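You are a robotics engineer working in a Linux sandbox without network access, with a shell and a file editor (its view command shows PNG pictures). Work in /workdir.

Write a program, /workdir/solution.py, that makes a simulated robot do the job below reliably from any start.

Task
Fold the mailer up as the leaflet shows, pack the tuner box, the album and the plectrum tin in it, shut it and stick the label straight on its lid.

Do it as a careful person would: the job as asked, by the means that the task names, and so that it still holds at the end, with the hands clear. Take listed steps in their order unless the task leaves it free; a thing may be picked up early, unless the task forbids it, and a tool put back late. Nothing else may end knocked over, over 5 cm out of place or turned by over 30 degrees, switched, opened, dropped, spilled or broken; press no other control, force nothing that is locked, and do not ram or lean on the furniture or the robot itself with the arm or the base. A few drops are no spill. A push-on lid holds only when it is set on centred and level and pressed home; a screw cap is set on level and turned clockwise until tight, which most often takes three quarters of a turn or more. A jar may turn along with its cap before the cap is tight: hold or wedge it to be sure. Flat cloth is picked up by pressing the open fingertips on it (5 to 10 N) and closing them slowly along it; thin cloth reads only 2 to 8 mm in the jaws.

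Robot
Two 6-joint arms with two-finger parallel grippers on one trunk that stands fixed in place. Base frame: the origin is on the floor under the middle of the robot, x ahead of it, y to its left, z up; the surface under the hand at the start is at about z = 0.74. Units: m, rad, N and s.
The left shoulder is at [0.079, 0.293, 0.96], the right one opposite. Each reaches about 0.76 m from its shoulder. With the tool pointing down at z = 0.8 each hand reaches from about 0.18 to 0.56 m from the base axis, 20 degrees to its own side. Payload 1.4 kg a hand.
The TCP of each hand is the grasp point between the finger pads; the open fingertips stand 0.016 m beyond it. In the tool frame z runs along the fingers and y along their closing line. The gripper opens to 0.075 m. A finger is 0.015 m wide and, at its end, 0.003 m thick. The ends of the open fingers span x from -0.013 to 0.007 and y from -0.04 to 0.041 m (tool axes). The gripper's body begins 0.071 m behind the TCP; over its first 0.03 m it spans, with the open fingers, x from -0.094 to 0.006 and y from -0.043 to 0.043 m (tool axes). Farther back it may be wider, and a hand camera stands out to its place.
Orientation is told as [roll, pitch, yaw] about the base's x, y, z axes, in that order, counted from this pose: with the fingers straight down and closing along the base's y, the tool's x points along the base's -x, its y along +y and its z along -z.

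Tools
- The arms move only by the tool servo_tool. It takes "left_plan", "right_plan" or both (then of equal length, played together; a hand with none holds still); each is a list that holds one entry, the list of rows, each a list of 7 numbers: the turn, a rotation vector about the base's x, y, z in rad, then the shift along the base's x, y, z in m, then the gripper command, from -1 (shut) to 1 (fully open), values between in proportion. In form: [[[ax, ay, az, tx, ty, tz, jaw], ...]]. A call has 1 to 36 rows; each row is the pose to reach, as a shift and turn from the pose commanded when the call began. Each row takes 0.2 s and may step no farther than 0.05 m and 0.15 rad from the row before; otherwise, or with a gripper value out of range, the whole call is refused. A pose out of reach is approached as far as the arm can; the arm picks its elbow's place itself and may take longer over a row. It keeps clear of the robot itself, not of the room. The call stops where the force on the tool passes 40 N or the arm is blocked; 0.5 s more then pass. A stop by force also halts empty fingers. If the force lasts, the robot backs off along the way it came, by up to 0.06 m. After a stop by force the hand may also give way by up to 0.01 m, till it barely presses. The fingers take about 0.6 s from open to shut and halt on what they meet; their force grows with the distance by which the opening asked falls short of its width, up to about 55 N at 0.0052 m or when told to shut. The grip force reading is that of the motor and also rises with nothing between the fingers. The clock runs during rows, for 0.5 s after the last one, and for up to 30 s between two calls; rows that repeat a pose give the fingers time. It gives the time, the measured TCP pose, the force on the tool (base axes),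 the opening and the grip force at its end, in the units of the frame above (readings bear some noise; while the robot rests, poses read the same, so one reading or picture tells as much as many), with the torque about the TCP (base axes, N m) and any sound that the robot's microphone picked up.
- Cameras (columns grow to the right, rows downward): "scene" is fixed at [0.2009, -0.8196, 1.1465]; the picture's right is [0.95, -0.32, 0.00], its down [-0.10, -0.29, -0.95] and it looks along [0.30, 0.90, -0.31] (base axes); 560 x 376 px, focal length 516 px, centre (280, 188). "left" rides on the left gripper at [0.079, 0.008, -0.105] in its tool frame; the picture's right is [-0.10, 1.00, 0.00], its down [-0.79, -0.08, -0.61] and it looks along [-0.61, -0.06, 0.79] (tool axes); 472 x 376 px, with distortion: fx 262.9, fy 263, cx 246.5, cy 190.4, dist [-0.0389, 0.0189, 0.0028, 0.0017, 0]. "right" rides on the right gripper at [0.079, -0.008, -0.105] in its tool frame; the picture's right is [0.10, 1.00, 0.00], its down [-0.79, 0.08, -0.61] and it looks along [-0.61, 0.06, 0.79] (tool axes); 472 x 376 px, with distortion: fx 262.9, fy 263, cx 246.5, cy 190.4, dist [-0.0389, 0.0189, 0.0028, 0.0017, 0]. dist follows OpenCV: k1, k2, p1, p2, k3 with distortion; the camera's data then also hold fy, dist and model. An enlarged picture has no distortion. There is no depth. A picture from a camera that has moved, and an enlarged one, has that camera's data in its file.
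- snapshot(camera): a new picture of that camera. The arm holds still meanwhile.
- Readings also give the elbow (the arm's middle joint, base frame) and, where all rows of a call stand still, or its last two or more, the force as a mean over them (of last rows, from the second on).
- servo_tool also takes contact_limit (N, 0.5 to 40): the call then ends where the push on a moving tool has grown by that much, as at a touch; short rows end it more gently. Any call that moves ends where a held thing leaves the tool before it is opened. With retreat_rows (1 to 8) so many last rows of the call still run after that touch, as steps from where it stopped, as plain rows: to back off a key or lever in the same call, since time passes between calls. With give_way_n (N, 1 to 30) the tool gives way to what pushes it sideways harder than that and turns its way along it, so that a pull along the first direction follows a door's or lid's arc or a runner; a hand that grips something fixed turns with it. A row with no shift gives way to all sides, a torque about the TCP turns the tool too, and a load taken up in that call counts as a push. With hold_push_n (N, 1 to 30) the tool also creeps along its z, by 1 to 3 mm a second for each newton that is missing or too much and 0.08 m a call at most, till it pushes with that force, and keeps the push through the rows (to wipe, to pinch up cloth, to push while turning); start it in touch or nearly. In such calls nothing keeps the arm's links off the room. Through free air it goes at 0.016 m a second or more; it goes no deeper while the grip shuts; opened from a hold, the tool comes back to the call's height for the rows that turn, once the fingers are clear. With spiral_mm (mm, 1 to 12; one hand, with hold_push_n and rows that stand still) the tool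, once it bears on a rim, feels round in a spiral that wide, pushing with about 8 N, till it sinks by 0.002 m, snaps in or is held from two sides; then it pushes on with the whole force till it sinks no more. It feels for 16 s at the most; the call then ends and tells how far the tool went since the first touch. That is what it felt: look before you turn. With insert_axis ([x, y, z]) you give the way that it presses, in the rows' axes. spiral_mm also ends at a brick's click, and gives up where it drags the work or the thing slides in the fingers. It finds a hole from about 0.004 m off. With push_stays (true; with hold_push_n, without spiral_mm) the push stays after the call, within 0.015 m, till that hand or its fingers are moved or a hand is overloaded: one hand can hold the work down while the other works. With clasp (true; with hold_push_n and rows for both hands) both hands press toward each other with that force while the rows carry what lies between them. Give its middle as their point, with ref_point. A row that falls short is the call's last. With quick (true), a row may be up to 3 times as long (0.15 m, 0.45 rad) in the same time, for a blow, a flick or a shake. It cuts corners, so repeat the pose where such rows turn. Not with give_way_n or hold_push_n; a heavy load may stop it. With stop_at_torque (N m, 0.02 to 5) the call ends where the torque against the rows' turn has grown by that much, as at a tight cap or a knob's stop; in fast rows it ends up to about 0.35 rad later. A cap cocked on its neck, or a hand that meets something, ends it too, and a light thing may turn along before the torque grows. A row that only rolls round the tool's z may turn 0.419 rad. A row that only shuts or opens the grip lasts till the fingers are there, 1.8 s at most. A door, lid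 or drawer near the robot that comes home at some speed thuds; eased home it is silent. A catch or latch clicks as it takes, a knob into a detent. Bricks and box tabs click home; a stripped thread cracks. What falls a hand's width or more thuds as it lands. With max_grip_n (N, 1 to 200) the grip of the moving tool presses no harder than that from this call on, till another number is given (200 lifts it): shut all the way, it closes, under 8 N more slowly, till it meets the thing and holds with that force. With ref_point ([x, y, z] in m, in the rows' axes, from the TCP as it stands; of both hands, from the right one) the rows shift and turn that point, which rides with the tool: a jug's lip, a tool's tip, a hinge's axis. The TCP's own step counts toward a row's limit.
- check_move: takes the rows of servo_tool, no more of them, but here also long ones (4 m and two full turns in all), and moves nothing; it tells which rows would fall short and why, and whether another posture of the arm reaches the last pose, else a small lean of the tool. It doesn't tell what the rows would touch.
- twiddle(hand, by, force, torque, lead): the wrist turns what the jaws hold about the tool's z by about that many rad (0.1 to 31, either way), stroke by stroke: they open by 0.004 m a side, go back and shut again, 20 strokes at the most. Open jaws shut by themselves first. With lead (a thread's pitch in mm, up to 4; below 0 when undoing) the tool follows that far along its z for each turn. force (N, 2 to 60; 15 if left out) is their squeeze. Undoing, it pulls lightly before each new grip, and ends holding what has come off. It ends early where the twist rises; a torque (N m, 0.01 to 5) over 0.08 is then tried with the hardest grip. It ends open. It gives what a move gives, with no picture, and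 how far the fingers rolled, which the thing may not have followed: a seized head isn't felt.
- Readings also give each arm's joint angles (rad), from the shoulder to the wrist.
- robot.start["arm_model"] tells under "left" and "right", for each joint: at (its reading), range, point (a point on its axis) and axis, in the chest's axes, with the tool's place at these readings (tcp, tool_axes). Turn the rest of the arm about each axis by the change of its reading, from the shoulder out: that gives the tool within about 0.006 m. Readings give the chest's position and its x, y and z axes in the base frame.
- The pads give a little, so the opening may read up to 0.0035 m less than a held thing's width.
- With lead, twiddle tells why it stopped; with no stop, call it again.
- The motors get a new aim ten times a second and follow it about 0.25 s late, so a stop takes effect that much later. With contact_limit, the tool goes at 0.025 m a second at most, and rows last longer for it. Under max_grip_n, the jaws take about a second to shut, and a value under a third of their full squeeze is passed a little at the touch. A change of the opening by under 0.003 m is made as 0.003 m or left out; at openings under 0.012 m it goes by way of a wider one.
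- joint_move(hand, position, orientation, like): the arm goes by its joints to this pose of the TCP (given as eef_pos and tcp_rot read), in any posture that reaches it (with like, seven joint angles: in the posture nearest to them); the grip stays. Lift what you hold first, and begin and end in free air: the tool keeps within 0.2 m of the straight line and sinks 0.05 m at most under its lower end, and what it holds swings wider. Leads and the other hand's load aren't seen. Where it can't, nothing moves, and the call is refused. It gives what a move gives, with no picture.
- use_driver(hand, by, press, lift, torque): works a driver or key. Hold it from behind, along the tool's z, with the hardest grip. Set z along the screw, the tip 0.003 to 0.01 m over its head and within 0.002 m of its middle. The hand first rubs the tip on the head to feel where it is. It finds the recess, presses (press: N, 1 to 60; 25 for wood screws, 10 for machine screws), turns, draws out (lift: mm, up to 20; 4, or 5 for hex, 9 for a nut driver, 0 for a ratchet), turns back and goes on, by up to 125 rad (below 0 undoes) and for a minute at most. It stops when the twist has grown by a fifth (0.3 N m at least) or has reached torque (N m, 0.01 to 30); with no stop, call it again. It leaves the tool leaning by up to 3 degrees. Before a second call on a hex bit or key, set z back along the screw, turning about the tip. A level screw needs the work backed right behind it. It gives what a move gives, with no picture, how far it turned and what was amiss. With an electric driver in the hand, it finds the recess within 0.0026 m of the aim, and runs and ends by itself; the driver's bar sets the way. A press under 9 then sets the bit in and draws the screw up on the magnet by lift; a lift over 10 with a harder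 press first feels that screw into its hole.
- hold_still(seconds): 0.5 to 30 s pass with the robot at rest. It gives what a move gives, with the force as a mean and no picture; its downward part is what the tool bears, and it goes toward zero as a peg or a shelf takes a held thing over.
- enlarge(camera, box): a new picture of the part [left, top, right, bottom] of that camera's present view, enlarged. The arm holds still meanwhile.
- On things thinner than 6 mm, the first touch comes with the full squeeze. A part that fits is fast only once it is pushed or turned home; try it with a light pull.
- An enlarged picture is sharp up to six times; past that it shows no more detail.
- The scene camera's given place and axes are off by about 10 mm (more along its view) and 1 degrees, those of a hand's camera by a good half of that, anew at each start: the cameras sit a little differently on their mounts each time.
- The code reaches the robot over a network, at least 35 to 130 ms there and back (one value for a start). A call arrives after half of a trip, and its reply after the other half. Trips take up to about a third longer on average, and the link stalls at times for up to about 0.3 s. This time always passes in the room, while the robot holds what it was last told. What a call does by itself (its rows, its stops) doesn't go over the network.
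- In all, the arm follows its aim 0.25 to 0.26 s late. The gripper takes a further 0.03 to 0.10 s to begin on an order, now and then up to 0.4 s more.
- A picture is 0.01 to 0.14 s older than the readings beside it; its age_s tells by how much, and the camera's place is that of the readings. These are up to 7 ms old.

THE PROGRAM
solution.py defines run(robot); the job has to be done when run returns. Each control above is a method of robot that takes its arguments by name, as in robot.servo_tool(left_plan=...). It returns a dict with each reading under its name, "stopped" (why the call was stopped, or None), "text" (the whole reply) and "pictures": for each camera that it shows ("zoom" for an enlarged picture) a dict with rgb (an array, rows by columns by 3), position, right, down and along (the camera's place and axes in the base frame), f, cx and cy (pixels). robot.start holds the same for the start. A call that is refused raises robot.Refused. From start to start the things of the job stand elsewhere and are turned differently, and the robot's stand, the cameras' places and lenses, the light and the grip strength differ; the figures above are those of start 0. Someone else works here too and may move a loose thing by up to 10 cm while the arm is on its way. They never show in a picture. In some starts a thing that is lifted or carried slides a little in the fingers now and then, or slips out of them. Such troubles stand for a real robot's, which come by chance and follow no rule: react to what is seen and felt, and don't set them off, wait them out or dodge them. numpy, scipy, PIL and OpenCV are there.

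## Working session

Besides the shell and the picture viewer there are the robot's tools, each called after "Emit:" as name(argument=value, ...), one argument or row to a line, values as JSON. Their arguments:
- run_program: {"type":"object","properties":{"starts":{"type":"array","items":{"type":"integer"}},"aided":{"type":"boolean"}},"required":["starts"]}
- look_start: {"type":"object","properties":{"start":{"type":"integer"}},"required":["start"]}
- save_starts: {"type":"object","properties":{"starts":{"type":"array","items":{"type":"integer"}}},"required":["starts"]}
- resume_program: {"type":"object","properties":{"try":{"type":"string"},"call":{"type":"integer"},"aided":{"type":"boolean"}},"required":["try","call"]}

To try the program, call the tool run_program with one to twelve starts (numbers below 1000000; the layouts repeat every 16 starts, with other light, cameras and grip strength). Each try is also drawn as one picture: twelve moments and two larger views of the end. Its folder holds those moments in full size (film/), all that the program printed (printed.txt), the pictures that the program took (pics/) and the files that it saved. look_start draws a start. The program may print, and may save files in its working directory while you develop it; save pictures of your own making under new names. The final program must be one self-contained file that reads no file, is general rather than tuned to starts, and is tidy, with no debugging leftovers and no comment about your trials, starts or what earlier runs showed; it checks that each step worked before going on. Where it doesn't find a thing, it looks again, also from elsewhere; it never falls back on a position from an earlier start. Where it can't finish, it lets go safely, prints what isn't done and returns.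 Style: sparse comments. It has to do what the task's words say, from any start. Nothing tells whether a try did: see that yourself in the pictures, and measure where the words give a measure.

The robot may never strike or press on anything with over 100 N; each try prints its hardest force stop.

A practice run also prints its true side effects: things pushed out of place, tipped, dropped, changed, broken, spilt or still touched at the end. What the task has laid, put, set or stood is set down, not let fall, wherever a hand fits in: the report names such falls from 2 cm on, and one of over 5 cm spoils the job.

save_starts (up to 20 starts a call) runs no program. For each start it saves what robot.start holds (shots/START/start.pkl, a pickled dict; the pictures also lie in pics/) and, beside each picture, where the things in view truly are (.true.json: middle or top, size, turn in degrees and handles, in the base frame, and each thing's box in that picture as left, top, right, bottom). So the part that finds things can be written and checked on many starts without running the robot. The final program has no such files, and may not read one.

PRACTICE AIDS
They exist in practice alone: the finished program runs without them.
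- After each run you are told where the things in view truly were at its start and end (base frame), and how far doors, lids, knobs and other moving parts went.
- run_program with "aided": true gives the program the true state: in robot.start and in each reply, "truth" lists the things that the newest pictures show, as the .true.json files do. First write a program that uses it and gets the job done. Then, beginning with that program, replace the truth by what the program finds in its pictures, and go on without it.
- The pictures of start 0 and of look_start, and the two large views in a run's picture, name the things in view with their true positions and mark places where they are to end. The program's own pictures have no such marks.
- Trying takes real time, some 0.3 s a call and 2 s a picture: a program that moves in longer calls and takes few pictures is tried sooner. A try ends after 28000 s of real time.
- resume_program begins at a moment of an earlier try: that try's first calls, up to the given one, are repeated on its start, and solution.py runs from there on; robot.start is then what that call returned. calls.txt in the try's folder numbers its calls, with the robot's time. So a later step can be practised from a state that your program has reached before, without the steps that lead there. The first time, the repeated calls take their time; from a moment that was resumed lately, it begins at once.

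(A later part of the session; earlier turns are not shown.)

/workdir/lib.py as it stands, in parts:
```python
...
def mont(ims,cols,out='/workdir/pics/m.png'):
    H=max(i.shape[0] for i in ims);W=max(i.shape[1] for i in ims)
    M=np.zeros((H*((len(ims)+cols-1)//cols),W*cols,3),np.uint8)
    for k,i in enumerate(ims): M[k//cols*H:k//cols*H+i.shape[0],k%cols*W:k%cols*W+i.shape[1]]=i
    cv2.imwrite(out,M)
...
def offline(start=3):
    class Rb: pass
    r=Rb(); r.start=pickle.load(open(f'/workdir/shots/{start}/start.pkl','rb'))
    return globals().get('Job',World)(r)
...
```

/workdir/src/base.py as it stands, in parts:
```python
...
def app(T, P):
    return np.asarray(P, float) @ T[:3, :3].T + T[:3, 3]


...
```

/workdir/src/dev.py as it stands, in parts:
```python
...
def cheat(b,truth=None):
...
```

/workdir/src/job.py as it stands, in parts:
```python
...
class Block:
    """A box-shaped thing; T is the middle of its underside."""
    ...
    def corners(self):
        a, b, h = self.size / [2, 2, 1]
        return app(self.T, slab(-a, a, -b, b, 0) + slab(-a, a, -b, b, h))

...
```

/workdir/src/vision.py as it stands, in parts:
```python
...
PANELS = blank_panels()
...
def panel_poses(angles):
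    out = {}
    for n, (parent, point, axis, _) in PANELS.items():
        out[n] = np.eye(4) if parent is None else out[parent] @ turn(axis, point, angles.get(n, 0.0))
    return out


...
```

```bash
cd /workdir && cat src/plan.py src/job.py
```

```text
def surface(solid, step):
    """Points on the edges and faces of a piece given by two four-cornered ends."""
    a, b = solid[:4], solid[4:]
    spans = (a[0] - a[2], b[0] - b[2]), (a[0] - a[1], b[0] - b[1]), a - b
    i, j, k = np.meshgrid(*[np.linspace(0, 1, int(np.linalg.norm(s, axis=1).max() / step) + 2) for s in spans])
    on = (i % 1 == 0) | (j % 1 == 0) | (k % 1 == 0)
    i, j, k = i[on, None], j[on, None], k[on, None]
    ends = [(1 - i) * ((1 - j) * e[0] + j * e[1]) + i * ((1 - j) * e[2] + j * e[3]) for e in (a, b)]
    return (1 - k) * ends[0] + k * ends[1]


def panel_points(outline, step=0.011):
    rim = [a + (b - a) * t for a, b in zip(outline, np.roll(outline, -1, 0))
           for t in np.linspace(0, 1, int(np.linalg.norm(b - a) / 0.007) + 1, endpoint=False)]
    grid = np.stack(np.meshgrid(*map(np.arange, outline.min(0) + step / 2, outline.max(0), (step, step))), -1).reshape(-1, 2)
    P = np.vstack([rim, grid[inside(outline, grid)]])
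    return np.c_[P, np.full(len(P), MID)]


PANEL_POINTS = {n: panel_points(p[3]) for n, p in PANELS.items()}
STAND_POINTS = surface(np.array(slab(0.11, 0.15, -0.42, 0.42, 0.835) + slab(0.11, 0.15, -0.42, 0.42, 0.895)), 0.02)
WRIST = np.array([-0.044, 0, -0.182])
NOTHING = np.zeros((0, 3))


def box_distance(P, low, high):
    d = np.maximum(np.subtract(low, P), P - high)
    return np.linalg.norm(np.maximum(d, 0), axis=-1) + np.minimum(d.max(-1), 0)


def rod_distance(P, a, b):
    a, d = a[:, None], (b - a)[:, None]
    t = np.clip(np.sum((P - a) * d, -1) / np.sum(d * d, -1), 0, 1)
    return np.linalg.norm(P - a - t[..., None] * d, axis=-1)


def arm_distance(R, t, joints, width, points):
    """Distances of points from the hand and forearm, for a batch of postures."""
    P = (points - t[:, None]) @ R
    x, y, z = P[..., 0], np.abs(P[..., 1]) - width / 2, P[..., 2]
    cuts = np.array(FINGER[::-1]).T
    sides = np.stack([x - 0.006, 0.72 * (np.interp(z, cuts[0], cuts[1]) - x), -y, y - np.interp(z, cuts[0], cuts[2]), z, -0.085 - z], -1)
    finger = np.linalg.norm(np.maximum(sides, 0), axis=-1) + np.minimum(sides.max(-1), 0)
    half = max(0.046, width / 2 + 0.03)
    wrist = t + R @ WRIST
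    return np.min([
        finger, box_distance(P, (-0.098, -half, -0.11), (0.006, half, -0.085)),
        box_distance(P, (-0.02, -0.02, -0.15), (0.11, 0.02, -0.115)),
        rod_distance(points, t + R @ [-0.05, 0, -0.125], wrist) - 0.038,
        rod_distance(points, wrist, joints[:, 3]) - 0.048, rod_distance(points, joints[:, 3], joints[:, 2]) - 0.045], 0)


def arm_points(arm, q, width):
    R, t, joints, _ = arm.chain.batch(q[None])
    T, wrist = pose(R[0], t[0]), t[0] + R[0] @ WRIST
    rods = [(app(T, [-0.05, 0, -0.125]), wrist, 0.038), (wrist, joints[0, 3], 0.048), (joints[0, 3], joints[0, 2], 0.045)]
    return np.vstack([app(T, surface(s, 0.028)) for s in hand_solids(width)]
                     + [a + (b - a) * k + r * BALL for a, b, r in rods for k in (0, 0.33, 0.67, 1)])


class Aim:
    """What one waypoint asks: the hand's point `on` at `at`, leanings (tool axis, direction, weight) and room."""

    def __init__(self, at, on=(0, 0, 0), leans=(), opening=0.0, push=NO_PUSH, things=NOTHING, other=NOTHING,
                 firm=1.0, room=0.014, touch=True):
        self.at, self.on, self.leans, self.opening = np.array(at, float), np.array(on, float), leans, opening
        self.push, self.things, self.firm, self.room, self.touch = np.array(push, float), things, firm, room, touch
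        self.robot = np.vstack([STAND_POINTS, other])
        self.robot_room = np.r_[np.full(len(STAND_POINTS), 0.025), np.full(len(other), 0.018)]
        self.corners = np.vstack(hand_solids(opening))


def motor_angles(arm, Q, push):
    R, t, joints, axes = arm.chain.batch(Q)
    return Q - arm.zero + np.cross(axes, t[:, None] - joints) @ push / KP


def aim_errors(arm, aim, q):
    """Weighted shortfalls of one waypoint at q and at small steps from it."""
    Q = q + np.vstack([np.zeros(6), 1e-4 * np.eye(6)])
    R, t, joints, _ = arm.chain.batch(Q)
    motor = motor_angles(arm, Q, aim.push)
    out = [(t + R @ aim.on - aim.at) * aim.firm / 0.001]
    out += [(R @ a - b) * w if np.ndim(b) else ((R @ a)[:, 2:] - b) * w for a, b, w in aim.leans]
    out.append(np.maximum(np.maximum(arm.chain.lo - motor, motor - arm.chain.hi) + 0.09, 0) * 60)
    out.append(np.maximum(Q[:, 2:3] - 2.65, 0) * 15 + np.maximum(0.95 - np.minimum(Q, motor)[:, 2:3], 0) * 25)
    lowest = TABLE + (np.minimum(-0.25 * aim.corners[:, 2] - 0.006, 0.014) if aim.touch else aim.room)
    out.append(np.maximum(lowest - (aim.corners @ R[:, 2].T).T - t[:, 2:], 0) / 0.003)
    reach = np.linalg.norm(aim.things - t[0] - R[0] @ aim.on, axis=1)
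    room = np.clip(0.35 * reach - 0.009, -0.008 if aim.touch else aim.room, aim.room)
    for state, points, room, scale in (((R, t, joints), aim.things, room, 0.004),
                                       (arm.chain.batch(motor)[:3], aim.robot, aim.robot_room, 0.003)):
        short = room - arm_distance(*[s[:1] for s in state], aim.opening, points)[0]
        worst = np.argsort(-short)[:min(np.sum(short > 0), 40)]
        weight = 1 / (scale * (1 + 0.25 * np.arange(len(worst))))
        out.append((room[worst] - arm_distance(*state, aim.opening, points[worst])) * weight)
    out = np.hstack(out)
    return out[0], (out[1:] - out[0]).T / 1e-4


def solve(arm, aims, Q, smooth=2.0, rounds=25, fixed=()):
    """Joint angles that best meet a row of aims, and what they still cost."""
    n = len(aims)
    S = np.kron(np.diff(np.eye(n), axis=0), np.eye(6)) * smooth
    S = S.T @ S
    free = np.array([k not in fixed for k in range(n)])

    def weigh(Q):
        parts = [aim_errors(arm, a, q) if f else (np.zeros(6), 1e5 * np.eye(6)) for a, q, f in zip(aims, Q, free)]
        return sum(e @ e for e, _ in parts) + Q.ravel() @ S @ Q.ravel(), parts
    (cost, parts), damp = weigh(Q), 100.0
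    for _ in range(rounds):
        H, g = S + damp * np.eye(6 * n), S @ Q.ravel()
        for k, (e, J) in enumerate(parts):
            H[6 * k:6 * k + 6, 6 * k:6 * k + 6] += J.T @ J
            g[6 * k:6 * k + 6] += J.T @ e
        step = np.linalg.solve(H, -g).reshape(n, 6)
        new = Q + step / np.maximum(1, np.abs(step).max(1, keepdims=True) / 0.3)
        for _ in range(2):
            new[free] = pull_in(arm, aims, new, [(e + J @ d)[:3] for (e, J), d in zip(parts, new - Q)])[free]
        trial = weigh(new)
        if trial[0] < cost:
            done = cost - trial[0] < 0.004 * cost + 0.01 and damp < 50
            Q, (cost, parts), damp = new, trial, max(damp / 4, 0.5)
            if done:
                break
        elif damp > 2e4:
            break
        else:
            damp *= 6
    return Q, [e @ e for e, _ in parts], cost


def pull_in(arm, aims, Q, errors):
    """Takes the curvature out of a step, so that each point lies where the linear step meant it to."""
    R, t, joints, axes = arm.chain.batch(Q)
    p = t + np.einsum("kij,kj->ki", R, [a.on for a in aims])
    want = np.array([a.at + e * 0.001 / a.firm for a, e in zip(aims, errors)])
    J = np.cross(axes, p[:, None] - joints)
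    return Q + (J @ np.linalg.solve(J.transpose(0, 2, 1) @ J + 1e-4 * np.eye(3), (want - p)[..., None]))[..., 0]


class Plan:
    """The cheapest of several ways (lists of aims) to do one thing."""

    def __init__(self, arm, choices, seeds=((0, -1.3), (0, 0), (0, 1.3)), smooth=2.0):
        self.arm, starts = arm, []
        for k, aims in enumerate(choices):
            bare = [Aim(a.at, a.on, a.leans, a.opening, a.push, firm=a.firm) for a in aims]
            d = aims[0].at - arm.chain.point[0]
            for swing, roll in seeds:
                Q = [np.array([np.arctan2(d[1], d[0]), 0.4, 1.5, 1.0, np.pi / 2 + swing, roll])]
                for a in bare:
                    Q.append(solve(arm, [a], Q[-1][None], rounds=12)[0][0])
                Q = np.array(Q[1:])
                if all(j != k or np.abs(Q - P).max() > 0.25 for _, j, P in starts):
                    Q, _, cost = solve(arm, aims, Q, smooth, 6)
                    starts.append((cost, k, Q))
        ends = [(solve(arm, choices[k], Q, smooth), k) for _, k, Q in sorted(starts, key=lambda s: s[0])[:3]]
        (self.Q, self.costs, self.cost), self.choice = min(ends, key=lambda e: e[0][2])
        self.aims = choices[self.choice]
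        self.poses = [arm.chain.fk(q) for q in self.Q]

    def swept(self, which=slice(None)):
        """The points that this arm's motors are told to pass."""
        return np.vstack([arm_points(self.arm, motor_angles(self.arm, q[None], a.push)[0], a.opening)
                          for q, a in zip(self.Q[which], self.aims[which])])


def clearance(arm, Q, width, points):
    return arm_distance(*arm.chain.batch(Q)[:3], width, points).min(1) if len(points) else np.ones(len(Q))


def between(Q, n):
    return np.vstack([np.linspace(a, b, n, endpoint=False) for a, b in zip(Q, Q[1:])] + [Q[-1]])


def route(arm, q0, q1, opening, things, other, room=0.025):
    """Postures that lead from q0 to q1 clear of everything, and the least room they leave."""
    A, B = arm.chain.fk(q0)[:3, 3], arm.chain.fk(q1)[:3, 3]
    n = int(np.clip(max(np.linalg.norm(B - A) / 0.03, np.abs(q1 - q0).max() / 0.2), 3, 12)) + 2
    t = np.linspace(0, 1, n)[:, None]
    ends = clearance(arm, np.array([q0, q1]), opening, things)
    best = (-np.inf, None)
    for bulge in ([0, 0, 0.02], [0, 0, 0.08], [-0.06, 0, 0.08], [-0.03, 0.1 * arm.side, 0.08], [0, 0, 0.16]):
        P = A + t * (B - A) + np.sqrt(np.abs(np.sin(np.pi * t))) * bulge
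        Q = q0 + t * (q1 - q0)
        Q[1:-1] = [arm.chain.ik(pose(arm.chain.fk(q)[:3, :3], p), q, 0.1)[0] for q, p in zip(Q[1:-1], P[1:-1])]
        aims = [Aim(p, opening=opening, things=things, other=other, firm=0.02, room=room, touch=False) for p in P]
        Q = solve(arm, aims, Q, 6.0, 12, (0, n - 1))[0]
        fine = between(Q, 3)
        least = min(clearance(arm, fine, opening, things).min() - min(ends.min(), 0.012) + 0.012,
                    clearance(arm, fine[2:-2], opening, aims[0].robot).min() + 0.002)
        best = max(best, (least, Q), key=lambda b: b[0])
        if least > 0.009:
            break
    return best[1], best[0]


UP = np.array([0, 0, 0.02])
HOLD = 20.0  # N with which a hand holds the mailer down


def ramp(x, xs, ys):
    return float(np.interp(x, xs, ys))


class Block:
    """A box-shaped thing; T is the middle of its underside."""

    def __init__(self, T, size):
        self.T, self.size = T, np.array(size)

    def corners(self):
        a, b, h = self.size / [2, 2, 1]
        return app(self.T, slab(-a, a, -b, b, 0) + slab(-a, a, -b, b, h))

    def points(self):
        return surface(self.corners(), 0.015)


class Hands(World):
    """Planned moves among the things on the table."""

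    def __init__(self, robot):
        super().__init__(robot)
        self.fixed = NOTHING  # points of the label feeder
        self.items = {}

    def other(self, arm):
        return self.right if arm is self.left else self.left

    def spot(self, u, v, z=0.0):
        return app(self.M, [u, v, z])

    def way(self, u, v, z=0.0):
        return self.M[:3, :3] @ unit([u, v, z])

    def frame(self, name, **angles):
        return self.M @ panel_poses({**self.angles, **angles})[name]

    def things(self, **angles):
        poses = panel_poses({**self.angles, **angles})
        card = [app(self.M @ poses[n], P) for n, P in PANEL_POINTS.items()]
        P = np.vstack(card + [self.fixed] + [item.points() for item in self.items.values()])
        return P[P[:, 2] > TABLE + 0.005]

    def occupied(self, arm):
        """The points that an arm's motors are told to take up."""
        return arm_points(arm, motor_angles(arm, arm.q_goal[None], arm.push)[0], arm.opening)

    def travel(self, arm, q, opening=None):
        """Goes to a posture through free air."""
        opening = arm.opening if opening is None else opening
        Q, room = route(arm, arm.q_goal, q, max(opening, arm.opening), self.things(), self.occupied(self.other(arm)))
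        log('   travel', arm.name, len(Q), round(room, 3))
        return self.move({arm: [Way(arm.chain.fk(q), opening, NO_PUSH, 0.035) for q in between(Q, 2)[1:]]})

    def park(self, *arms):
        for a in arms:
            self.travel(a, a.chain.ik(self.home(a), a.chain.q0)[0])

    def land(self, arm, T):
        """Comes down from just above T until the tips rest on what lies there."""
        self.move({arm: Way(shift(T, 0.008 * Z), speed=0.015)})
        self.settle(arm)
        self.move({arm: Way(shift(T, -0.004 * Z), speed=0.003)})
        arm.rest()

    def lift_off(self, arm, T):
        self.move({arm: Way(push=NO_PUSH)})
        arm.rest()
        self.move({arm: Way(T, speed=0.02)})

    def plan_hold(self, arm, spots, things, other, lean):
        """Where and how a hand can press the mailer down, clear of the other hand's work."""
        choices = []
        for p in spots:
            down = Aim(self.spot(*p, THICK), leans=[(Z, lean, 2)], push=-HOLD * Z, things=things, other=other)
            above = Aim(down.at + 0.03 * Z - 0.02 * lean, leans=down.leans, things=self.things(), touch=False, room=0.01)
            choices.append([above, down])
        return Plan(arm, choices, smooth=8)

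    def hold(self, plan):
        arm = plan.arm
        self.travel(arm, plan.Q[0], 0.0)
        self.land(arm, plan.poses[1])
        self.move({arm: Way(push=-HOLD * Z)})

    def work(self, arm, ways, **options):
        """Moves one hand while the other leans against its push."""
        push, brace = arm.push, []
        for w in ways:
            push = push if w.push is None else np.asarray(w.push, float)
            brace.append(Way(push=-HOLD * Z - 0.75 * push * [1, 1, 0]))
        return self.move({arm: ways, self.other(arm): brace}, **options)


    def sight(self, arm):
        """Corrects the mailer's place, as this arm sees it."""
        view = self.picture(arm.name)
        C, cov, share = fit_view(view, inv(view.T) @ self.M, self.angles, (10, 6, 3))
        near = app(inv(self.M), arm.at[:3, 3]) * [1, 1, 0]
        e = app(view.T @ C, near) - app(self.M, near)
        log('   sight', arm.name, round(share, 2), (e * 1000).round(1))
        return e if share > 0.3 else 0 * e

    def engage(self, plan, down=10.0):
        """Lands a finger beside an edge and slides it in until it bears on the edge."""
        arm = plan.arm
        self.travel(arm, plan.Q[0], plan.aims[0].opening)
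        self.settle(arm, tol=0.002, tries=2)
        e = self.sight(arm)
        self.land(arm, shift(plan.poses[1], e))
        inward = unit(plan.aims[2].at - plan.aims[1].at)
        radial = plan.aims[2].push @ inward
        self.work(arm, [Way(push=-down * Z), Way(shift(arm.goal, 0.005 * inward), push=(down + radial) * 0.7 * inward - down * Z, speed=0.003)])
        arm.rest()
        self.work(arm, [Way(push=radial * inward - 2 * Z)])
        return e

    def follow(self, plan, keys, e=0.0, speed=0.008, loaded=True):
        return self.work(plan.arm, [Way(shift(plan.poses[k], e), plan.aims[k].opening, plan.aims[k].push * loaded, speed) for k in keys])


class Job(Hands):
    def hook_aims(self, panel, edge, out, keys, opening, s, other=NOTHING):
        """Aims for one finger that takes a flap by its edge and swings it up.

        A key is (hinge angles, the tip's place on the flap, push in the flap's own axes, undercut, lean of the fingers)."""
        on, o = [0, s * opening / 2, 0], self.way(*out)
        start, leans = app(self.frame(panel), [*edge, 0]) + 0.005 * o, [(Y * s, unit(o - 0.14 * Z), 25), (Z, keys[0][4], 3)]
        aims = [Aim(start + 0.03 * Z, on, leans, opening, things=self.things(), other=other, touch=False),
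                Aim(start, on, leans, opening, -10 * Z, self.things(), other)]
        for angles, place, push, undercut, lean in keys:
            T = self.frame(panel, **angles)
            face = (Y * s, o * np.cos(undercut) - Z * np.sin(undercut), ramp(T[2, 2], [0.3, 0.9], [4, 20]))
            aims.append(Aim(app(T, [*place, 0]), on, [face, (Z, lean, 5)], opening, push, self.things(**angles), other))
        return aims

    def push_aims(self, panel, keys, other=NOTHING):
        """Aims for shut fingers that push a flap from behind.

        A key is (hinge angles, place on the flap, the fingers' point, force, leanings)."""
        aims = []
        for angles, place, on, force, leans in keys:
            T = self.frame(panel, **angles)
            aims.append(Aim(app(T, place), on, leans, 0.0, force * T[:3, 2], self.things(**angles), other))
        return aims

    def ear_hook_plan(self):
        angles, keys = (0, 4, 8, 15, 25, 35, 45), []
        for a in angles:
            push = self.frame("back", back=a * D)[:3, :3] @ [-7.4, -2.5, ramp(a, [0, 12], [1, 5])]
            keys.append(({"back": a * D}, (0.1268, 0.113), push, ramp(a, [0, 15], [8, 14]) * D, self.way(0, -0.4, -1)))
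        return angles, Plan(self.left, [self.hook_aims("bear_l", (0.1268, 0.113), (1, 0.05), keys, 0.045, 1)], smooth=5)

    def wing_push_plan(self, angles, u):
        a0, lid = self.angles["back"] / D, self.angles["lid"]

        def key(a, out, gap, load):
            back = ramp(a, [70, 110], [0.028, 0.004])
            leans = [(Z, self.way(ramp(a, [20, 90], [0.3, -0.1]), -0.9, -0.45), 6), (X, self.way(-1, 0.1, 0), 3)]
            return ({"back": a * D, "lid": lid + load * 25 * D * (u - 0.13) / (u - 0.066)},
                    (u, 0.112 + 1.1 * back + out, -0.006 - 0.3 * back - gap), (0, 0, -back), load * 0.3 / (u - 0.066), leans)
        keys = [key(a0, 0.055, 0.012, 0), key(a0, 0, 0.012, 0)] + [key(a, 0, 0, ramp(a - a0, [0, 0.7 * a0], [0, 1])) for a in angles]
        return Plan(self.left, [self.push_aims("wing_l", keys)], smooth=5)
```

```bash
cd /workdir && cat src/dev.py mk.sh last.sh lib.py exp/e18.py; ls exp runs shots
```

```text
import pickle, base64, zlib, copy
np.set_printoptions(suppress=True,linewidth=200)
_f=[]
def log(*a):
    if not _f: _f.append(open('log.txt','w'))
    _f[0].write(' '.join(map(str,a))+'\n'); _f[0].flush()
SHORT={'front wall':'front','back wall':'back','lid':'lid','tuck flap':'tuck'}
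for _s in ('left','right'):
    for _a,_b in (('outer wall','outer'),('wall top','top'),('inner wall','inner'),('front ear','fear'),('back ear','bear'),('lid wing','wing'),('wing','wing')):
        SHORT[_s+' '+_a]=_b+'_'+_s[0]
def tangles(truth):
    return {SHORT.get(t['name'][7:],t['name'][7:]):t['now'] for t in truth or [] if 'now' in t}
def truthM(t):
    t={x['name']:x for x in t}; m=t['mailer']
    return pose(rv(Z*(m['yaw']+90)*D),[*m['centre'][:2],0.74])
class Tap:
    def __init__(s,robot,n=0): s.r=robot; s.n=n; s.start=robot.start; s.Refused=robot.Refused; s.truth=robot.start.get('truth'); s.b=None; s.keep=True; s.time=0
    def __getattr__(s,k):
        f=getattr(s.r,k)
        def g(**kw):
            r=f(**kw); s.n+=1
            s.truth=r.get('truth',s.truth); s.time=r.get('time_s',s.time)
            if r.get('stopped'): log('  !! call',s.n,'stopped:',str(r['stopped'])[:150])
            for l in r['text'].split('\n'):
                if any(w in l.lower() for w in('sound','heard','click','thud','out of reach')) and k!='check_move': log('  !! call',s.n,l[:200])
            if r.get('pictures') and s.keep and k in('snapshot','enlarge'):
                pickle.dump(dict(n=s.n,kw=kw,pic=next(iter(r['pictures'].values())),truth=r.get('truth'),state=state_of(s.b) if s.b else None),open('shot%04d.pkl'%s.n,'wb'))
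            return r
        return g
def plain(o):
    if isinstance(o,View): return ('View',{k:(v.name if k=='arm' and v else v) for k,v in o.__dict__.items() if k not in('rgb','im','yellow','blocked')})
    if isinstance(o,dict) and any(isinstance(v,Block) for v in o.values()): return ('Blocks',{k:v.__dict__ for k,v in o.items()})
    return o
def state_of(b):
    d={k:plain(v) for k,v in b.__dict__.items() if k not in('robot','arms','left','right','reply','sights')}
    d['reply']={k:v for k,v in b.reply.items() if k not in('pictures','truth')}
    d['arms']={h:dict(a.__dict__,chain=a.chain.__dict__) for h,a in b.arms.items()}
    d['n']=getattr(b.robot,'n',0)
    return copy.deepcopy(d)
def restore(d,robot=None,cls=None):
    cls=cls or globals().get('Job',World)
    b=cls.__new__(cls); b.__dict__.update(d); b.arms={}
    for h,x in d['arms'].items():
        a=Arm.__new__(Arm); a.__dict__.update(x); a.chain=Chain.__new__(Chain); a.chain.__dict__.update(x['chain']); b.arms[h]=a
    b.left,b.right=b.arms['left'],b.arms['right']
    for k,v in d.items():
        if isinstance(v,tuple) and v and isinstance(v[0],str) and v[0]=='View':
            w=View.__new__(View); w.__dict__.update(v[1]); w.arm=b.arms.get(w.arm); setattr(b,k,w)
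        if isinstance(v,tuple) and v and isinstance(v[0],str) and v[0]=='Blocks': setattr(b,k,{n:Block(**x) for n,x in v[1].items()})
    if robot is not None: b.robot=Tap(robot,d['n']); b.robot.b=b
    return b
def begin(robot):
    if 'STATE' in globals(): return restore(pickle.loads(zlib.decompress(base64.b64decode(STATE))),robot)
    t=Tap(robot); t.b=globals().get('Job',World)(t); return t.b
def save(b,name):
    pickle.dump(state_of(b),open(name+'.state','wb')); log('== saved',name,'call',b.robot.n,'t',b.robot.time)
def tshow(b,tag=''):
    t=b.robot.truth or []
    log('   ',b.robot.n,tag,{k:v for k,v in tangles(t).items() if abs(v)>0.4},*[(x['centre'],x['yaw'],x['tilt']) for x in t if x['name']=='mailer'])
def mshow(b,a,tag=''):
    M=b.M; f=lambda T:(app(inv(M),T[:3,3])*1000).round(1)
    log(b.robot.n,tag,a.name[0],'goal',f(a.goal),'at',f(a.at),'rot',(M[:3,:3].T@logr(a.at[:3,:3]@a.goal[:3,:3].T)/D).round(1),'F',(M[:3,:3].T@a.force).round(1),'w',a.width,{k:v for k,v in tangles(b.robot.truth).items() if abs(v)>0.4})
def zoom(b,P,w=0.2,tag=''):
    v=b.scene_zoom([app(b.M,P)],w/3); tshow(b,tag); return v

def gauge(b,truth=None):
    """ties truth to the robot's frame"""
    b.G=b.M@inv(truthM(truth or b.robot.truth)); cheat(b,b.robot.start.get('truth') or []); cheat(b)
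def cheat(b,truth=None):
    truth=b.robot.truth if truth is None else truth
    for t in truth:
        T=b.G@pose(rv(Z*t.get('yaw',0)*D),[*t.get('centre',[0,0])[:2],TABLE])
        if t['name']=='mailer': b.M=b.G@truthM(truth)
        if t['name'] in('tuner box','album','plectrum tin'): b.items[t['name']]=Block(T,t['size'])
        if t['name']=='label' and not len(b.fixed):
            if (T[0,1]<0): T=T@pose(rv(Z*np.pi),[0,0,0])
            b.fixed=np.vstack([Block(T@pose(np.eye(3),[0,0.026,0]),[0.12,0.118,0.075]).points(),Block(T@pose(np.eye(3),[0,0,0.073]),[0.076,0.114,0.002]).points()]); b.label=T
    b.angles.update({k:v*D for k,v in tangles(truth).items()})
def peek(b,P=(0,0,0.05),w=0.5,tag=''):
    zoom(b,P,w,tag); cheat(b)

_send=Body.send; _t=[]
def _traced(b,rows,**o):
    r=_send(b,rows,**o)
    if not _t: _t.append(open('trace.txt','w'))
    if b.M is not None:
        f=lambda T:(app(inv(b.M),T[:3,3])*1000).round(1); g=lambda v:(b.M[:3,:3].T@v).round(1)
        for h in rows:
            a=b.arms[h]; print(b.robot.n,h[0],'goal',f(a.goal),'at',f(a.at),'cmd',f(a.cmd),'push',g(a.push),'F',g(a.force),'w',a.width,'q',(a.q/D).round(1),{k:v for k,v in tangles(b.robot.truth).items() if abs(v)>0.7},file=_t[0],flush=True)
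    return r
Body.send=_traced
#!/bin/bash
# mk.sh exp.py [runs/NNN_startS/name.state]
cd /workdir; cat $(cat srcs) $1 > solution.py
if [ -n "$2" ]; then python3 -c "
import base64,zlib,pickle,sys
d=open('$2','rb').read(); print('STATE=',repr(base64.b64encode(zlib.compress(d)).decode())); print('resume at call',pickle.loads(d)['n'],file=sys.stderr)" >> solution.py; fi
python3 -m py_compile /workdir/solution.py
#!/bin/bash
# last.sh cols scale [pattern] : log and montage of the newest run
R=${R:-$(ls -dt /workdir/runs/*/ | head -1)}; echo $R; [ -z "$Q" ] && cut -c1-${W:-260} $R/log.txt | tail -${N:-60}; tail -5 $R/printed.txt | cut -c1-300
python3 /workdir/mont.py /workdir/pics/m.png ${1:-3} ${2:-0.8} $(ls $R/pics/*.png | grep -v /000_ | grep -E "${3:-.}" | tail -${K:-12})
import pickle,glob,os,sys,json,time
for _n in open('/workdir/srcs').read().split(): exec(open('/workdir/'+_n).read())
np.set_printoptions(suppress=True,linewidth=200,precision=2)
def log(*a): print(*a)
def draw(view,C,angles,sc=1):
    im=cv2.resize(view.rgb[:,:,::-1],None,fx=sc,fy=sc,interpolation=cv2.INTER_CUBIC)
    n,at,px,nm=visible_edges(view,C,angles)
    for p in px: cv2.circle(im,tuple(np.round((p+0.5)*sc-0.5).astype(int).tolist()),1,(255,0,0),-1)
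    return im
def mont(ims,cols,out='/workdir/pics/m.png'):
    H=max(i.shape[0] for i in ims);W=max(i.shape[1] for i in ims)
    M=np.zeros((H*((len(ims)+cols-1)//cols),W*cols,3),np.uint8)
    for k,i in enumerate(ims): M[k//cols*H:k//cols*H+i.shape[0],k%cols*W:k%cols*W+i.shape[1]]=i
    cv2.imwrite(out,M)
def sketch(items,M,views=('top','side','front'),S=900,W=400,H=380,label=''):
    """items: list of ('arm',arm,q,width) / ('box',M,angles) / ('pts',P)"""
    out=[]
    for vw in views:
        A={'top':np.array([[0,-1,0],[-1,0,0]]),'side':np.array([[1,0,0],[0,0,-1]]),'front':np.array([[0,-1,0],[0,0,-1]])}[vw]
        c={'top':[0.04,0,0],'side':[0.03,0,0.16],'front':[0,0,0.16]}[vw]
        im=np.full((H,W,3),255,np.uint8)
        px=lambda P:np.round(((app(inv(M),P)-c)@A.T*S+[W/2,H/2])*16).astype(np.int32)
        for it in items:
            if it[0]=='box':
                for n,T in panel_poses(it[2]).items():
                    o=PANELS[n][3]; cv2.polylines(im,[px(app(it[1]@T,np.c_[o,0*o[:,0]+MID]))],True,(0,140,200),1,cv2.LINE_AA,4)
            elif it[0]=='pts':
                for p in px(it[1]): cv2.circle(im,tuple((p//16).tolist()),0,(90,90,90),-1)
            else:
                h,l=it[1].solids(it[2],it[3])
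                for s in h+l[2:]: cv2.polylines(im,[cv2.convexHull(px(s))],True,(200,0,0) if it[1].side>0 else (0,130,0),1,cv2.LINE_AA,4)
        cv2.putText(im,label,(3,14),0,0.45,(0,0,0)); cv2.rectangle(im,(0,0),(W-1,H-1),(150,150,150)); out.append(im)
    return out
def offline(start=3):
    class Rb: pass
    r=Rb(); r.start=pickle.load(open(f'/workdir/shots/{start}/start.pkl','rb'))
    return globals().get('Job',World)(r)
def pshow(p,M):
    for a,T,c,q in zip(p.aims,p.poses,p.costs,p.Q):
        R=M[:3,:3].T@T[:3,:3]
        print('  at',(app(inv(M),a.at)*1000).round(0),'z',R[:,2],'x',R[:,0],'cost %.1f'%c,'q',(q/D).round(0))
def shot(path):
    d=pickle.load(open(path,'rb')); b=restore(d['state']); cam=d['kw']['camera']
    class Rb:
        def snapshot(s,**k): return {'pictures':{0:d['pic']}}
        enlarge=snapshot
    b.robot=Rb(); v=b.picture(cam); v.truth=d['truth']; return b,v
def run(robot):
    b=begin(robot); L,R=b.left,b.right
    A,p=b.ear_hook_plan(); log(p.cost,np.round(p.costs))
    h=b.plan_hold(R,[(-0.01,0.02)],b.things(back=80*D,lid=15*D),p.swept(),b.way(0.2,0.5,-1)); log(h.cost)
    b.hold(h)
    e=b.engage(p); peek(b,(0.1,0.05,0.05))
    for k in range(3,9):
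        b.follow(p,[k],e,0.005); mshow(b,L,A[k-2])
    peek(b,(0.15,0.05,0.1))
    b.follow(p,[7,6],e,loaded=False); L.rest()
    b.work(L,[Way(shift(L.goal,b.way(0.3,1,1)*0.06),speed=0.015)]); peek(b,(0.15,0.05,0.1))
    save(b,'up')
    if b.angles['back']<0.2: return
    A=(28,40,55,70,80); p=b.wing_push_plan(A,0.2); log(p.cost,np.round(p.costs))
    b.travel(L,p.Q[0],0.0); b.follow(p,[1]); peek(b,(0.15,0.05,0.1))
    for k in range(2,7):
        b.follow(p,[k],speed=0.012); mshow(b,L,A[k-2])
    peek(b,(0.15,0.05,0.1))
    b.follow(p,[5,4,3],loaded=False); peek(b,(0.15,0.05,0.1))
    b.lift_off(R,h.poses[0])
    A=(50,65,80,100,120,135,145); p=b.wing_push_plan(A,0.185); log(p.cost,np.round(p.costs))
    h=b.plan_hold(R,[(-0.02,-0.15)],np.vstack([b.things(back=a*D,lid=15*D) for a in (100,120,140)]),p.swept(),b.way(0.2,0.6,-1)); log(h.cost)
    b.hold(h)
    for k in range(1,9):
        b.follow(p,[k],speed=0.012); mshow(b,L,A[k-2])
        if k in(5,8): peek(b,(0.05,0.05,0.1))
    save(b,'over')
    b.robot.hold_still(seconds=10)
    b.follow(p,range(7,2,-1),loaded=False,speed=0.015); peek(b,(0.05,0.05,0.1))
    save(b,'back')
exp:
common.py
e1.py
e10.py
e11.py
e12.py
e13.py
e14.py
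e15.py
e16.py
e17.py
e18.py
e2.py
e3.py
e4.py
e5.py
e6.py
e7.py
e8.py
e9.py
x.py

runs:
002_start0
003_start0
004_start0
005_start0
006_start0
006_start3
007_start0
008_start0
009_start0
010_start0
011_start0
012_start4
013_start13
013_start4
014_start4
015_start4
016_start4
017_start4
018_start4
019_start4
020_start4
021_start4
022_start4
023_start3
024_start3
025_start3
026_start3

shots:
0
1
10
11
12
13
14
15
2
3
4
5
6
7
8
9
```

View /workdir/start0/pics/000_scene.png

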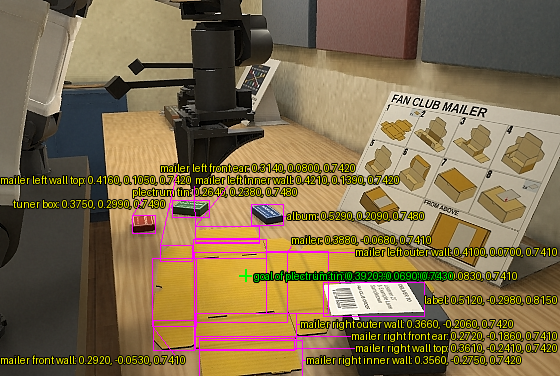

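```bash
cd /workdir && ls pics | head -80; ls runs/026_start3 runs/026_start3/pics | head -60; cat runs/026_start3/log.txt | cut -c1-250 | tail -40; cat runs/026_start3/printed.txt | tail -30 | cut -c1-300
```

```text
all0.png
all1.png
m.png
runs/026_start3:
calls.txt
film
film.png
log.txt
pics
printed.txt
shot0042.pkl
shot0049.pkl
shot0056.pkl
shot0059.pkl
solution.py
trace.txt
up.state

runs/026_start3/pics:
040_zoom.json
040_zoom.png
054_left.json
054_left.png
062_zoom.json
062_zoom.png
071_zoom.json
071_zoom.png
074_zoom.json
074_zoom.png
6.668877368641927 [0. 0. 0. 0. 1. 1. 1. 1. 1.]
2.448653824042368
   travel right 12 0.093
   travel left 11 0.085
   sight left 0.63 [ 0.7 -0.  -1.2]
  !! call 47 stopped: stopped in row 9 (left hand): the arm was blocked (hand on something outside); the commanded pose is now the measured one
    49  {} ([0.364, -0.008, 0.741], -90.0, 0)
50 4 l goal [105.3 111.8   6.6] at [103.2 111.9   2.7] rot [0.3 0.6 0.1] F [ 5.1  4.9 -0.5] w 0.0457 {'bear_l': 1.4, 'back': 2.0}
51 8 l goal [105.1 111.8  11.4] at [102.4 111.1   8. ] rot [ 0.3  0.3 -0.5] F [ 5.8  4.  -0.7] w 0.0457 {'bear_l': 7.4, 'back': 5.2}
52 15 l goal [103.9 111.7  19.4] at [101.6 110.4  16.6] rot [ 0.2  0.1 -0.7] F [ 4.7  4.5 -1.8] w 0.0457 {'bear_l': 19.8, 'back': 9.7}
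  !! call 53 left hand out of reach, approached as far as the arm can: row 1 (row 1: the arm would meet the other arm; short by 0.018 m and 0.035 rad)
53 25 l goal [101.8 111.1  17.2] at [101.8 111.1  17.2] rot [0. 0. 0.] F [ 6.1  3.6 -1.7] w 0.0457 {'bear_l': 22.4, 'back': 9.7}
  !! call 54 left hand out of reach, approached as far as the arm can: row 1 (row 1: the arm would meet the other arm; short by 0.017 m and 0.052 rad)
54 35 l goal [103.3 111.   18.2] at [103.3 111.   18.2] rot [0. 0. 0.] F [ 6.   3.3 -1.8] w 0.0457 {'bear_l': 22.6, 'back': 9.7}
  !! call 55 left hand out of reach, approached as far as the arm can: row 1 (row 1: the arm would meet the other arm; short by 0.02 m and 0.052 rad)
55 45 l goal [103.5 110.7  18.9] at [103.5 110.7  18.9] rot [0. 0. 0.] F [ 6.9  3.4 -0.4] w 0.0457 {'bear_l': 22.8, 'back': 9.7}
    56  {'bear_l': 22.8, 'back': 9.7} ([0.364, -0.008, 0.741], -90.0, 0)
  !! call 57 left hand out of reach, approached as far as the arm can: row 1 (row 1: the arm would meet the other arm; short by 0.013 m and 0.035 rad)
  !! call 57 right hand out of reach, approached as far as the arm can: row 1 (row 1: the arm would meet the other arm; short by 0.003 m and 0.017 rad)
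  !! call 58 left hand out of reach, approached as far as the arm can: row 1 (row 1: the arm would meet the other arm; short by 0.027 m and 0.035 rad)
  !! call 58 right hand out of reach, approached as far as the arm can: row 1 (row 1: the arm would meet the other arm; short by 0.005 m and 0.017 rad)
    59  {'bear_l': 23.1, 'back': 9.7} ([0.364, -0.008, 0.741], -90.0, 0)
== saved up call 59 t 86.9
```

View /workdir/runs/026_start3/film.png

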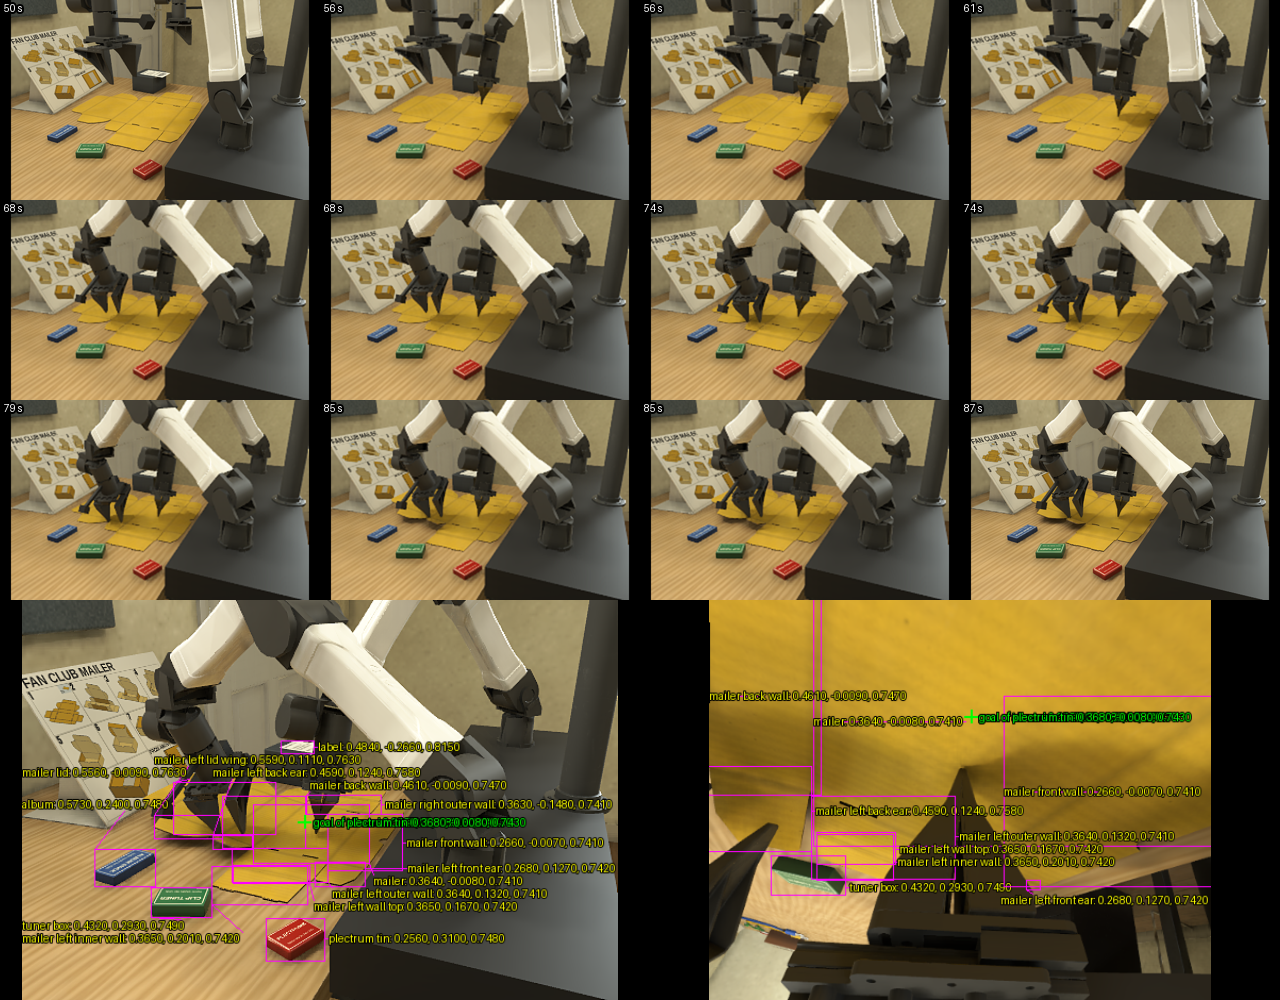

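```bash
cd /workdir && ls runs/002_start0/pics runs/003_start0/pics | head -40; cat shots/3/pics/*scene*.true.json | head -c 6000
```

```text
runs/002_start0/pics:
000_left.json
000_left.png
000_right.json
000_right.png
000_scene.json
000_scene.png
001_zoom.json
001_zoom.png
002_zoom.json
002_zoom.png
003_zoom.json
003_zoom.png
004_zoom.json
004_zoom.png
005_zoom.json
005_zoom.png
006_zoom.json
006_zoom.png
007_zoom.json
007_zoom.png
008_zoom.json
008_zoom.png

runs/003_start0/pics:
000_left.json
000_left.png
000_right.json
000_right.png
000_scene.json
000_scene.png
003_right.json
003_right.png
004_zoom.json
004_zoom.png
005_zoom.json
005_zoom.png
007_right.json
007_right.png
009_zoom.json
{"time_s": 0.0, "things": [{"name": "mailer", "centre": [0.364, -0.008, 0.741], "size": [0.216, 0.133, 0.003], "yaw": -90.0, "tilt": 0, "foot_top_z": [0.74, 0.743], "box": [217, 192, 326, 247]}, {"name": "tuner box", "centre": [0.432, 0.293, 0.749], "size": [0.07, 0.048, 0.018], "yaw": 22.0, "tilt": 0, "foot_top_z": [0.74, 0.758], "box": [121, 270, 178, 298]}, {"name": "mailer inside", "top": [0.368, -0.008, 0.743], "size": [0.172, 0.106], "yaw": -90.0}, {"name": "album", "centre": [0.573, 0.24, 0.748], "size": [0.085, 0.04, 0.016], "yaw": 86.0, "tilt": 0, "foot_top_z": [0.74, 0.756], "box": [68, 234, 125, 269]}, {"name": "plectrum tin", "centre": [0.256, 0.31, 0.748], "size": [0.06, 0.045, 0.016], "yaw": -111.0, "tilt": 0, "foot_top_z": [0.74, 0.756], "box": [229, 299, 284, 339]}, {"name": "label", "centre": [0.484, -0.266, 0.815], "size": [0.076, 0.114, 0.0], "yaw": -97.0, "tilt": 0, "foot_top_z": [0.814, 0.816], "box": [243, 132, 299, 146]}, {"name": "mailer front wall", "centre": [0.266, -0.007, 0.741], "moves": "turns", "axis": [0.01, 1.0, 0.0], "pivot": [0.297, -0.007, 0.741], "now":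 0.0, "shut_open": [90.0, 0.0], "box": [287, 201, 357, 254]}, {"name": "mailer right front ear", "centre": [0.266, -0.142, 0.741], "handles": [[0.27, -0.167, 0.741]], "moves": "turns", "axis": [-1.0, 0.01, 0.0], "pivot": [0.264, -0.112, 0.741], "now": -0.0, "shut_open": [90.0, 0.0], "box": [328, 191, 359, 206]}, {"name": "mailer left inner wall", "centre": [0.365, 0.201, 0.741], "handles": [[0.365, 0.224, 0.741]], "moves": "turns", "axis": [1.0, -0.01, 0.0], "pivot": [0.365, 0.17, 0.741], "now": 0.0, "shut_open": [90.0, 0.0], "box": [178, 250, 268, 286]}, {"name": "mailer right outer wall", "centre": [0.362, -0.148, 0.741], "moves": "turns", "axis": [-1.0, 0.01, 0.0], "pivot": [0.363, -0.116, 0.741], "now": 0.0, "shut_open": [90.0, 0.0], "box": [267, 182, 337, 201]}, {"name": "mailer left wall top", "centre": [0.365, 0.167, 0.741], "moves": "turns", "axis": [1.0, -0.01, 0.0], "pivot": [0.365, 0.163, 0.741], "now": 0.0, "shut_open": [90.0, 0.0], "box": [198, 249, 270, 266]}, {"name": "mailer right wall top", "centre": [0.362, -0.183, 0.741], "moves": "turns", "axis": [-1.0, 0.01, 0.0], "pivot": [0.362, -0.179, 0.741], "now": 0.0, "shut_open": [90.0, 0.0], "box": [281, 181, 336, 190]}, {"name": "mailer left outer wall", "centre": [0.365, 0.132, 0.741], "moves": "turns", "axis": [1.0, -0.01, 0.0], "pivot": [0.364, 0.1, 0.741], "now": 0.0, "shut_open": [90.0, 0.0], "box": [197, 233, 287, 265]}, {"name": "mailer left front ear", "centre": [0.268, 0.128, 0.741], "handles": [[0.272, 0.152, 0.741]], "moves": "turns", "axis": [1.0, -0.01, 0.0], "pivot": [0.266, 0.098, 0.741], "now": -0.0, "shut_open": [90.0, 0.0], "box": [275, 246, 322, 269]}, {"name": "mailer right inner wall", "centre": [0.362, -0.217, 0.741], "handles": [[0.362, -0.24, 0.741]], "moves": "turns", "axis": [-1.0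, 0.01, 0.0], "pivot": [0.362, -0.186, 0.741], "now": 0.0, "shut_open": [90.0, 0.0], "box": [282, 173, 342, 189]}, {"name": "mailer back wall", "centre": [0.462, -0.009, 0.741], "moves": "turns", "axis": [-0.01, -1.0, 0.0], "pivot": [0.43, -0.008, 0.741], "now": -0.0, "shut_open": [90.0, 0.0], "box": [187, 188, 266, 233]}]}
```

```bash
cd /workdir && cat > lay.py <<'E'
from lib import *
def layout(s):
    T={}
    for f in glob.glob(f'/workdir/shots/{s}/pics/*.true.json'):
        for t in json.load(open(f))['things']: T[t['name']]=t
    return T
def setup(s,b=None):
    b=b or offline(s); T=layout(s); b.G=np.eye(4); cheat(b,list(T.values())); return b
if __name__=='__main__':
    ims=[]
    for s in range(16):
        b=setup(s); im=np.full((270,400,3),255,np.uint8)
        px=lambda P:np.round((np.c_[-P[:,1],-P[:,0]]*380+[200,320])*16).astype(np.int32)
        for n,T in panel_poses({}).items():
            o=PANELS[n][3]; cv2.polylines(im,[px(app(b.M@T,np.c_[o,0*o[:,0]]))],True,(0,140,200),1,cv2.LINE_AA,4)
        for n,it in b.items.items(): cv2.polylines(im,[cv2.convexHull(px(it.corners()))],True,(0,130,0),1,cv2.LINE_AA,4)
        if len(b.fixed):
            for p in px(b.fixed): cv2.circle(im,tuple((p//16).tolist()),0,(90,90,90),-1)
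            cv2.polylines(im,[cv2.convexHull(px(Block(b.label,[0.076,0.114,0.001]).corners()))],True,(0,0,255),1,cv2.LINE_AA,4)
        cv2.line(im,(0,320-57),(400,320-57),(0,0,0)); cv2.line(im,(200,250),(200,270),(0,0,0))
        cv2.putText(im,str(s),(3,14),0,0.45,(0,0,0)); cv2.rectangle(im,(0,0),(399,269),(150,150,150)); ims.append(im)
    mont(ims,4)
E
python3 lay.py
```

```text
(no output)
```

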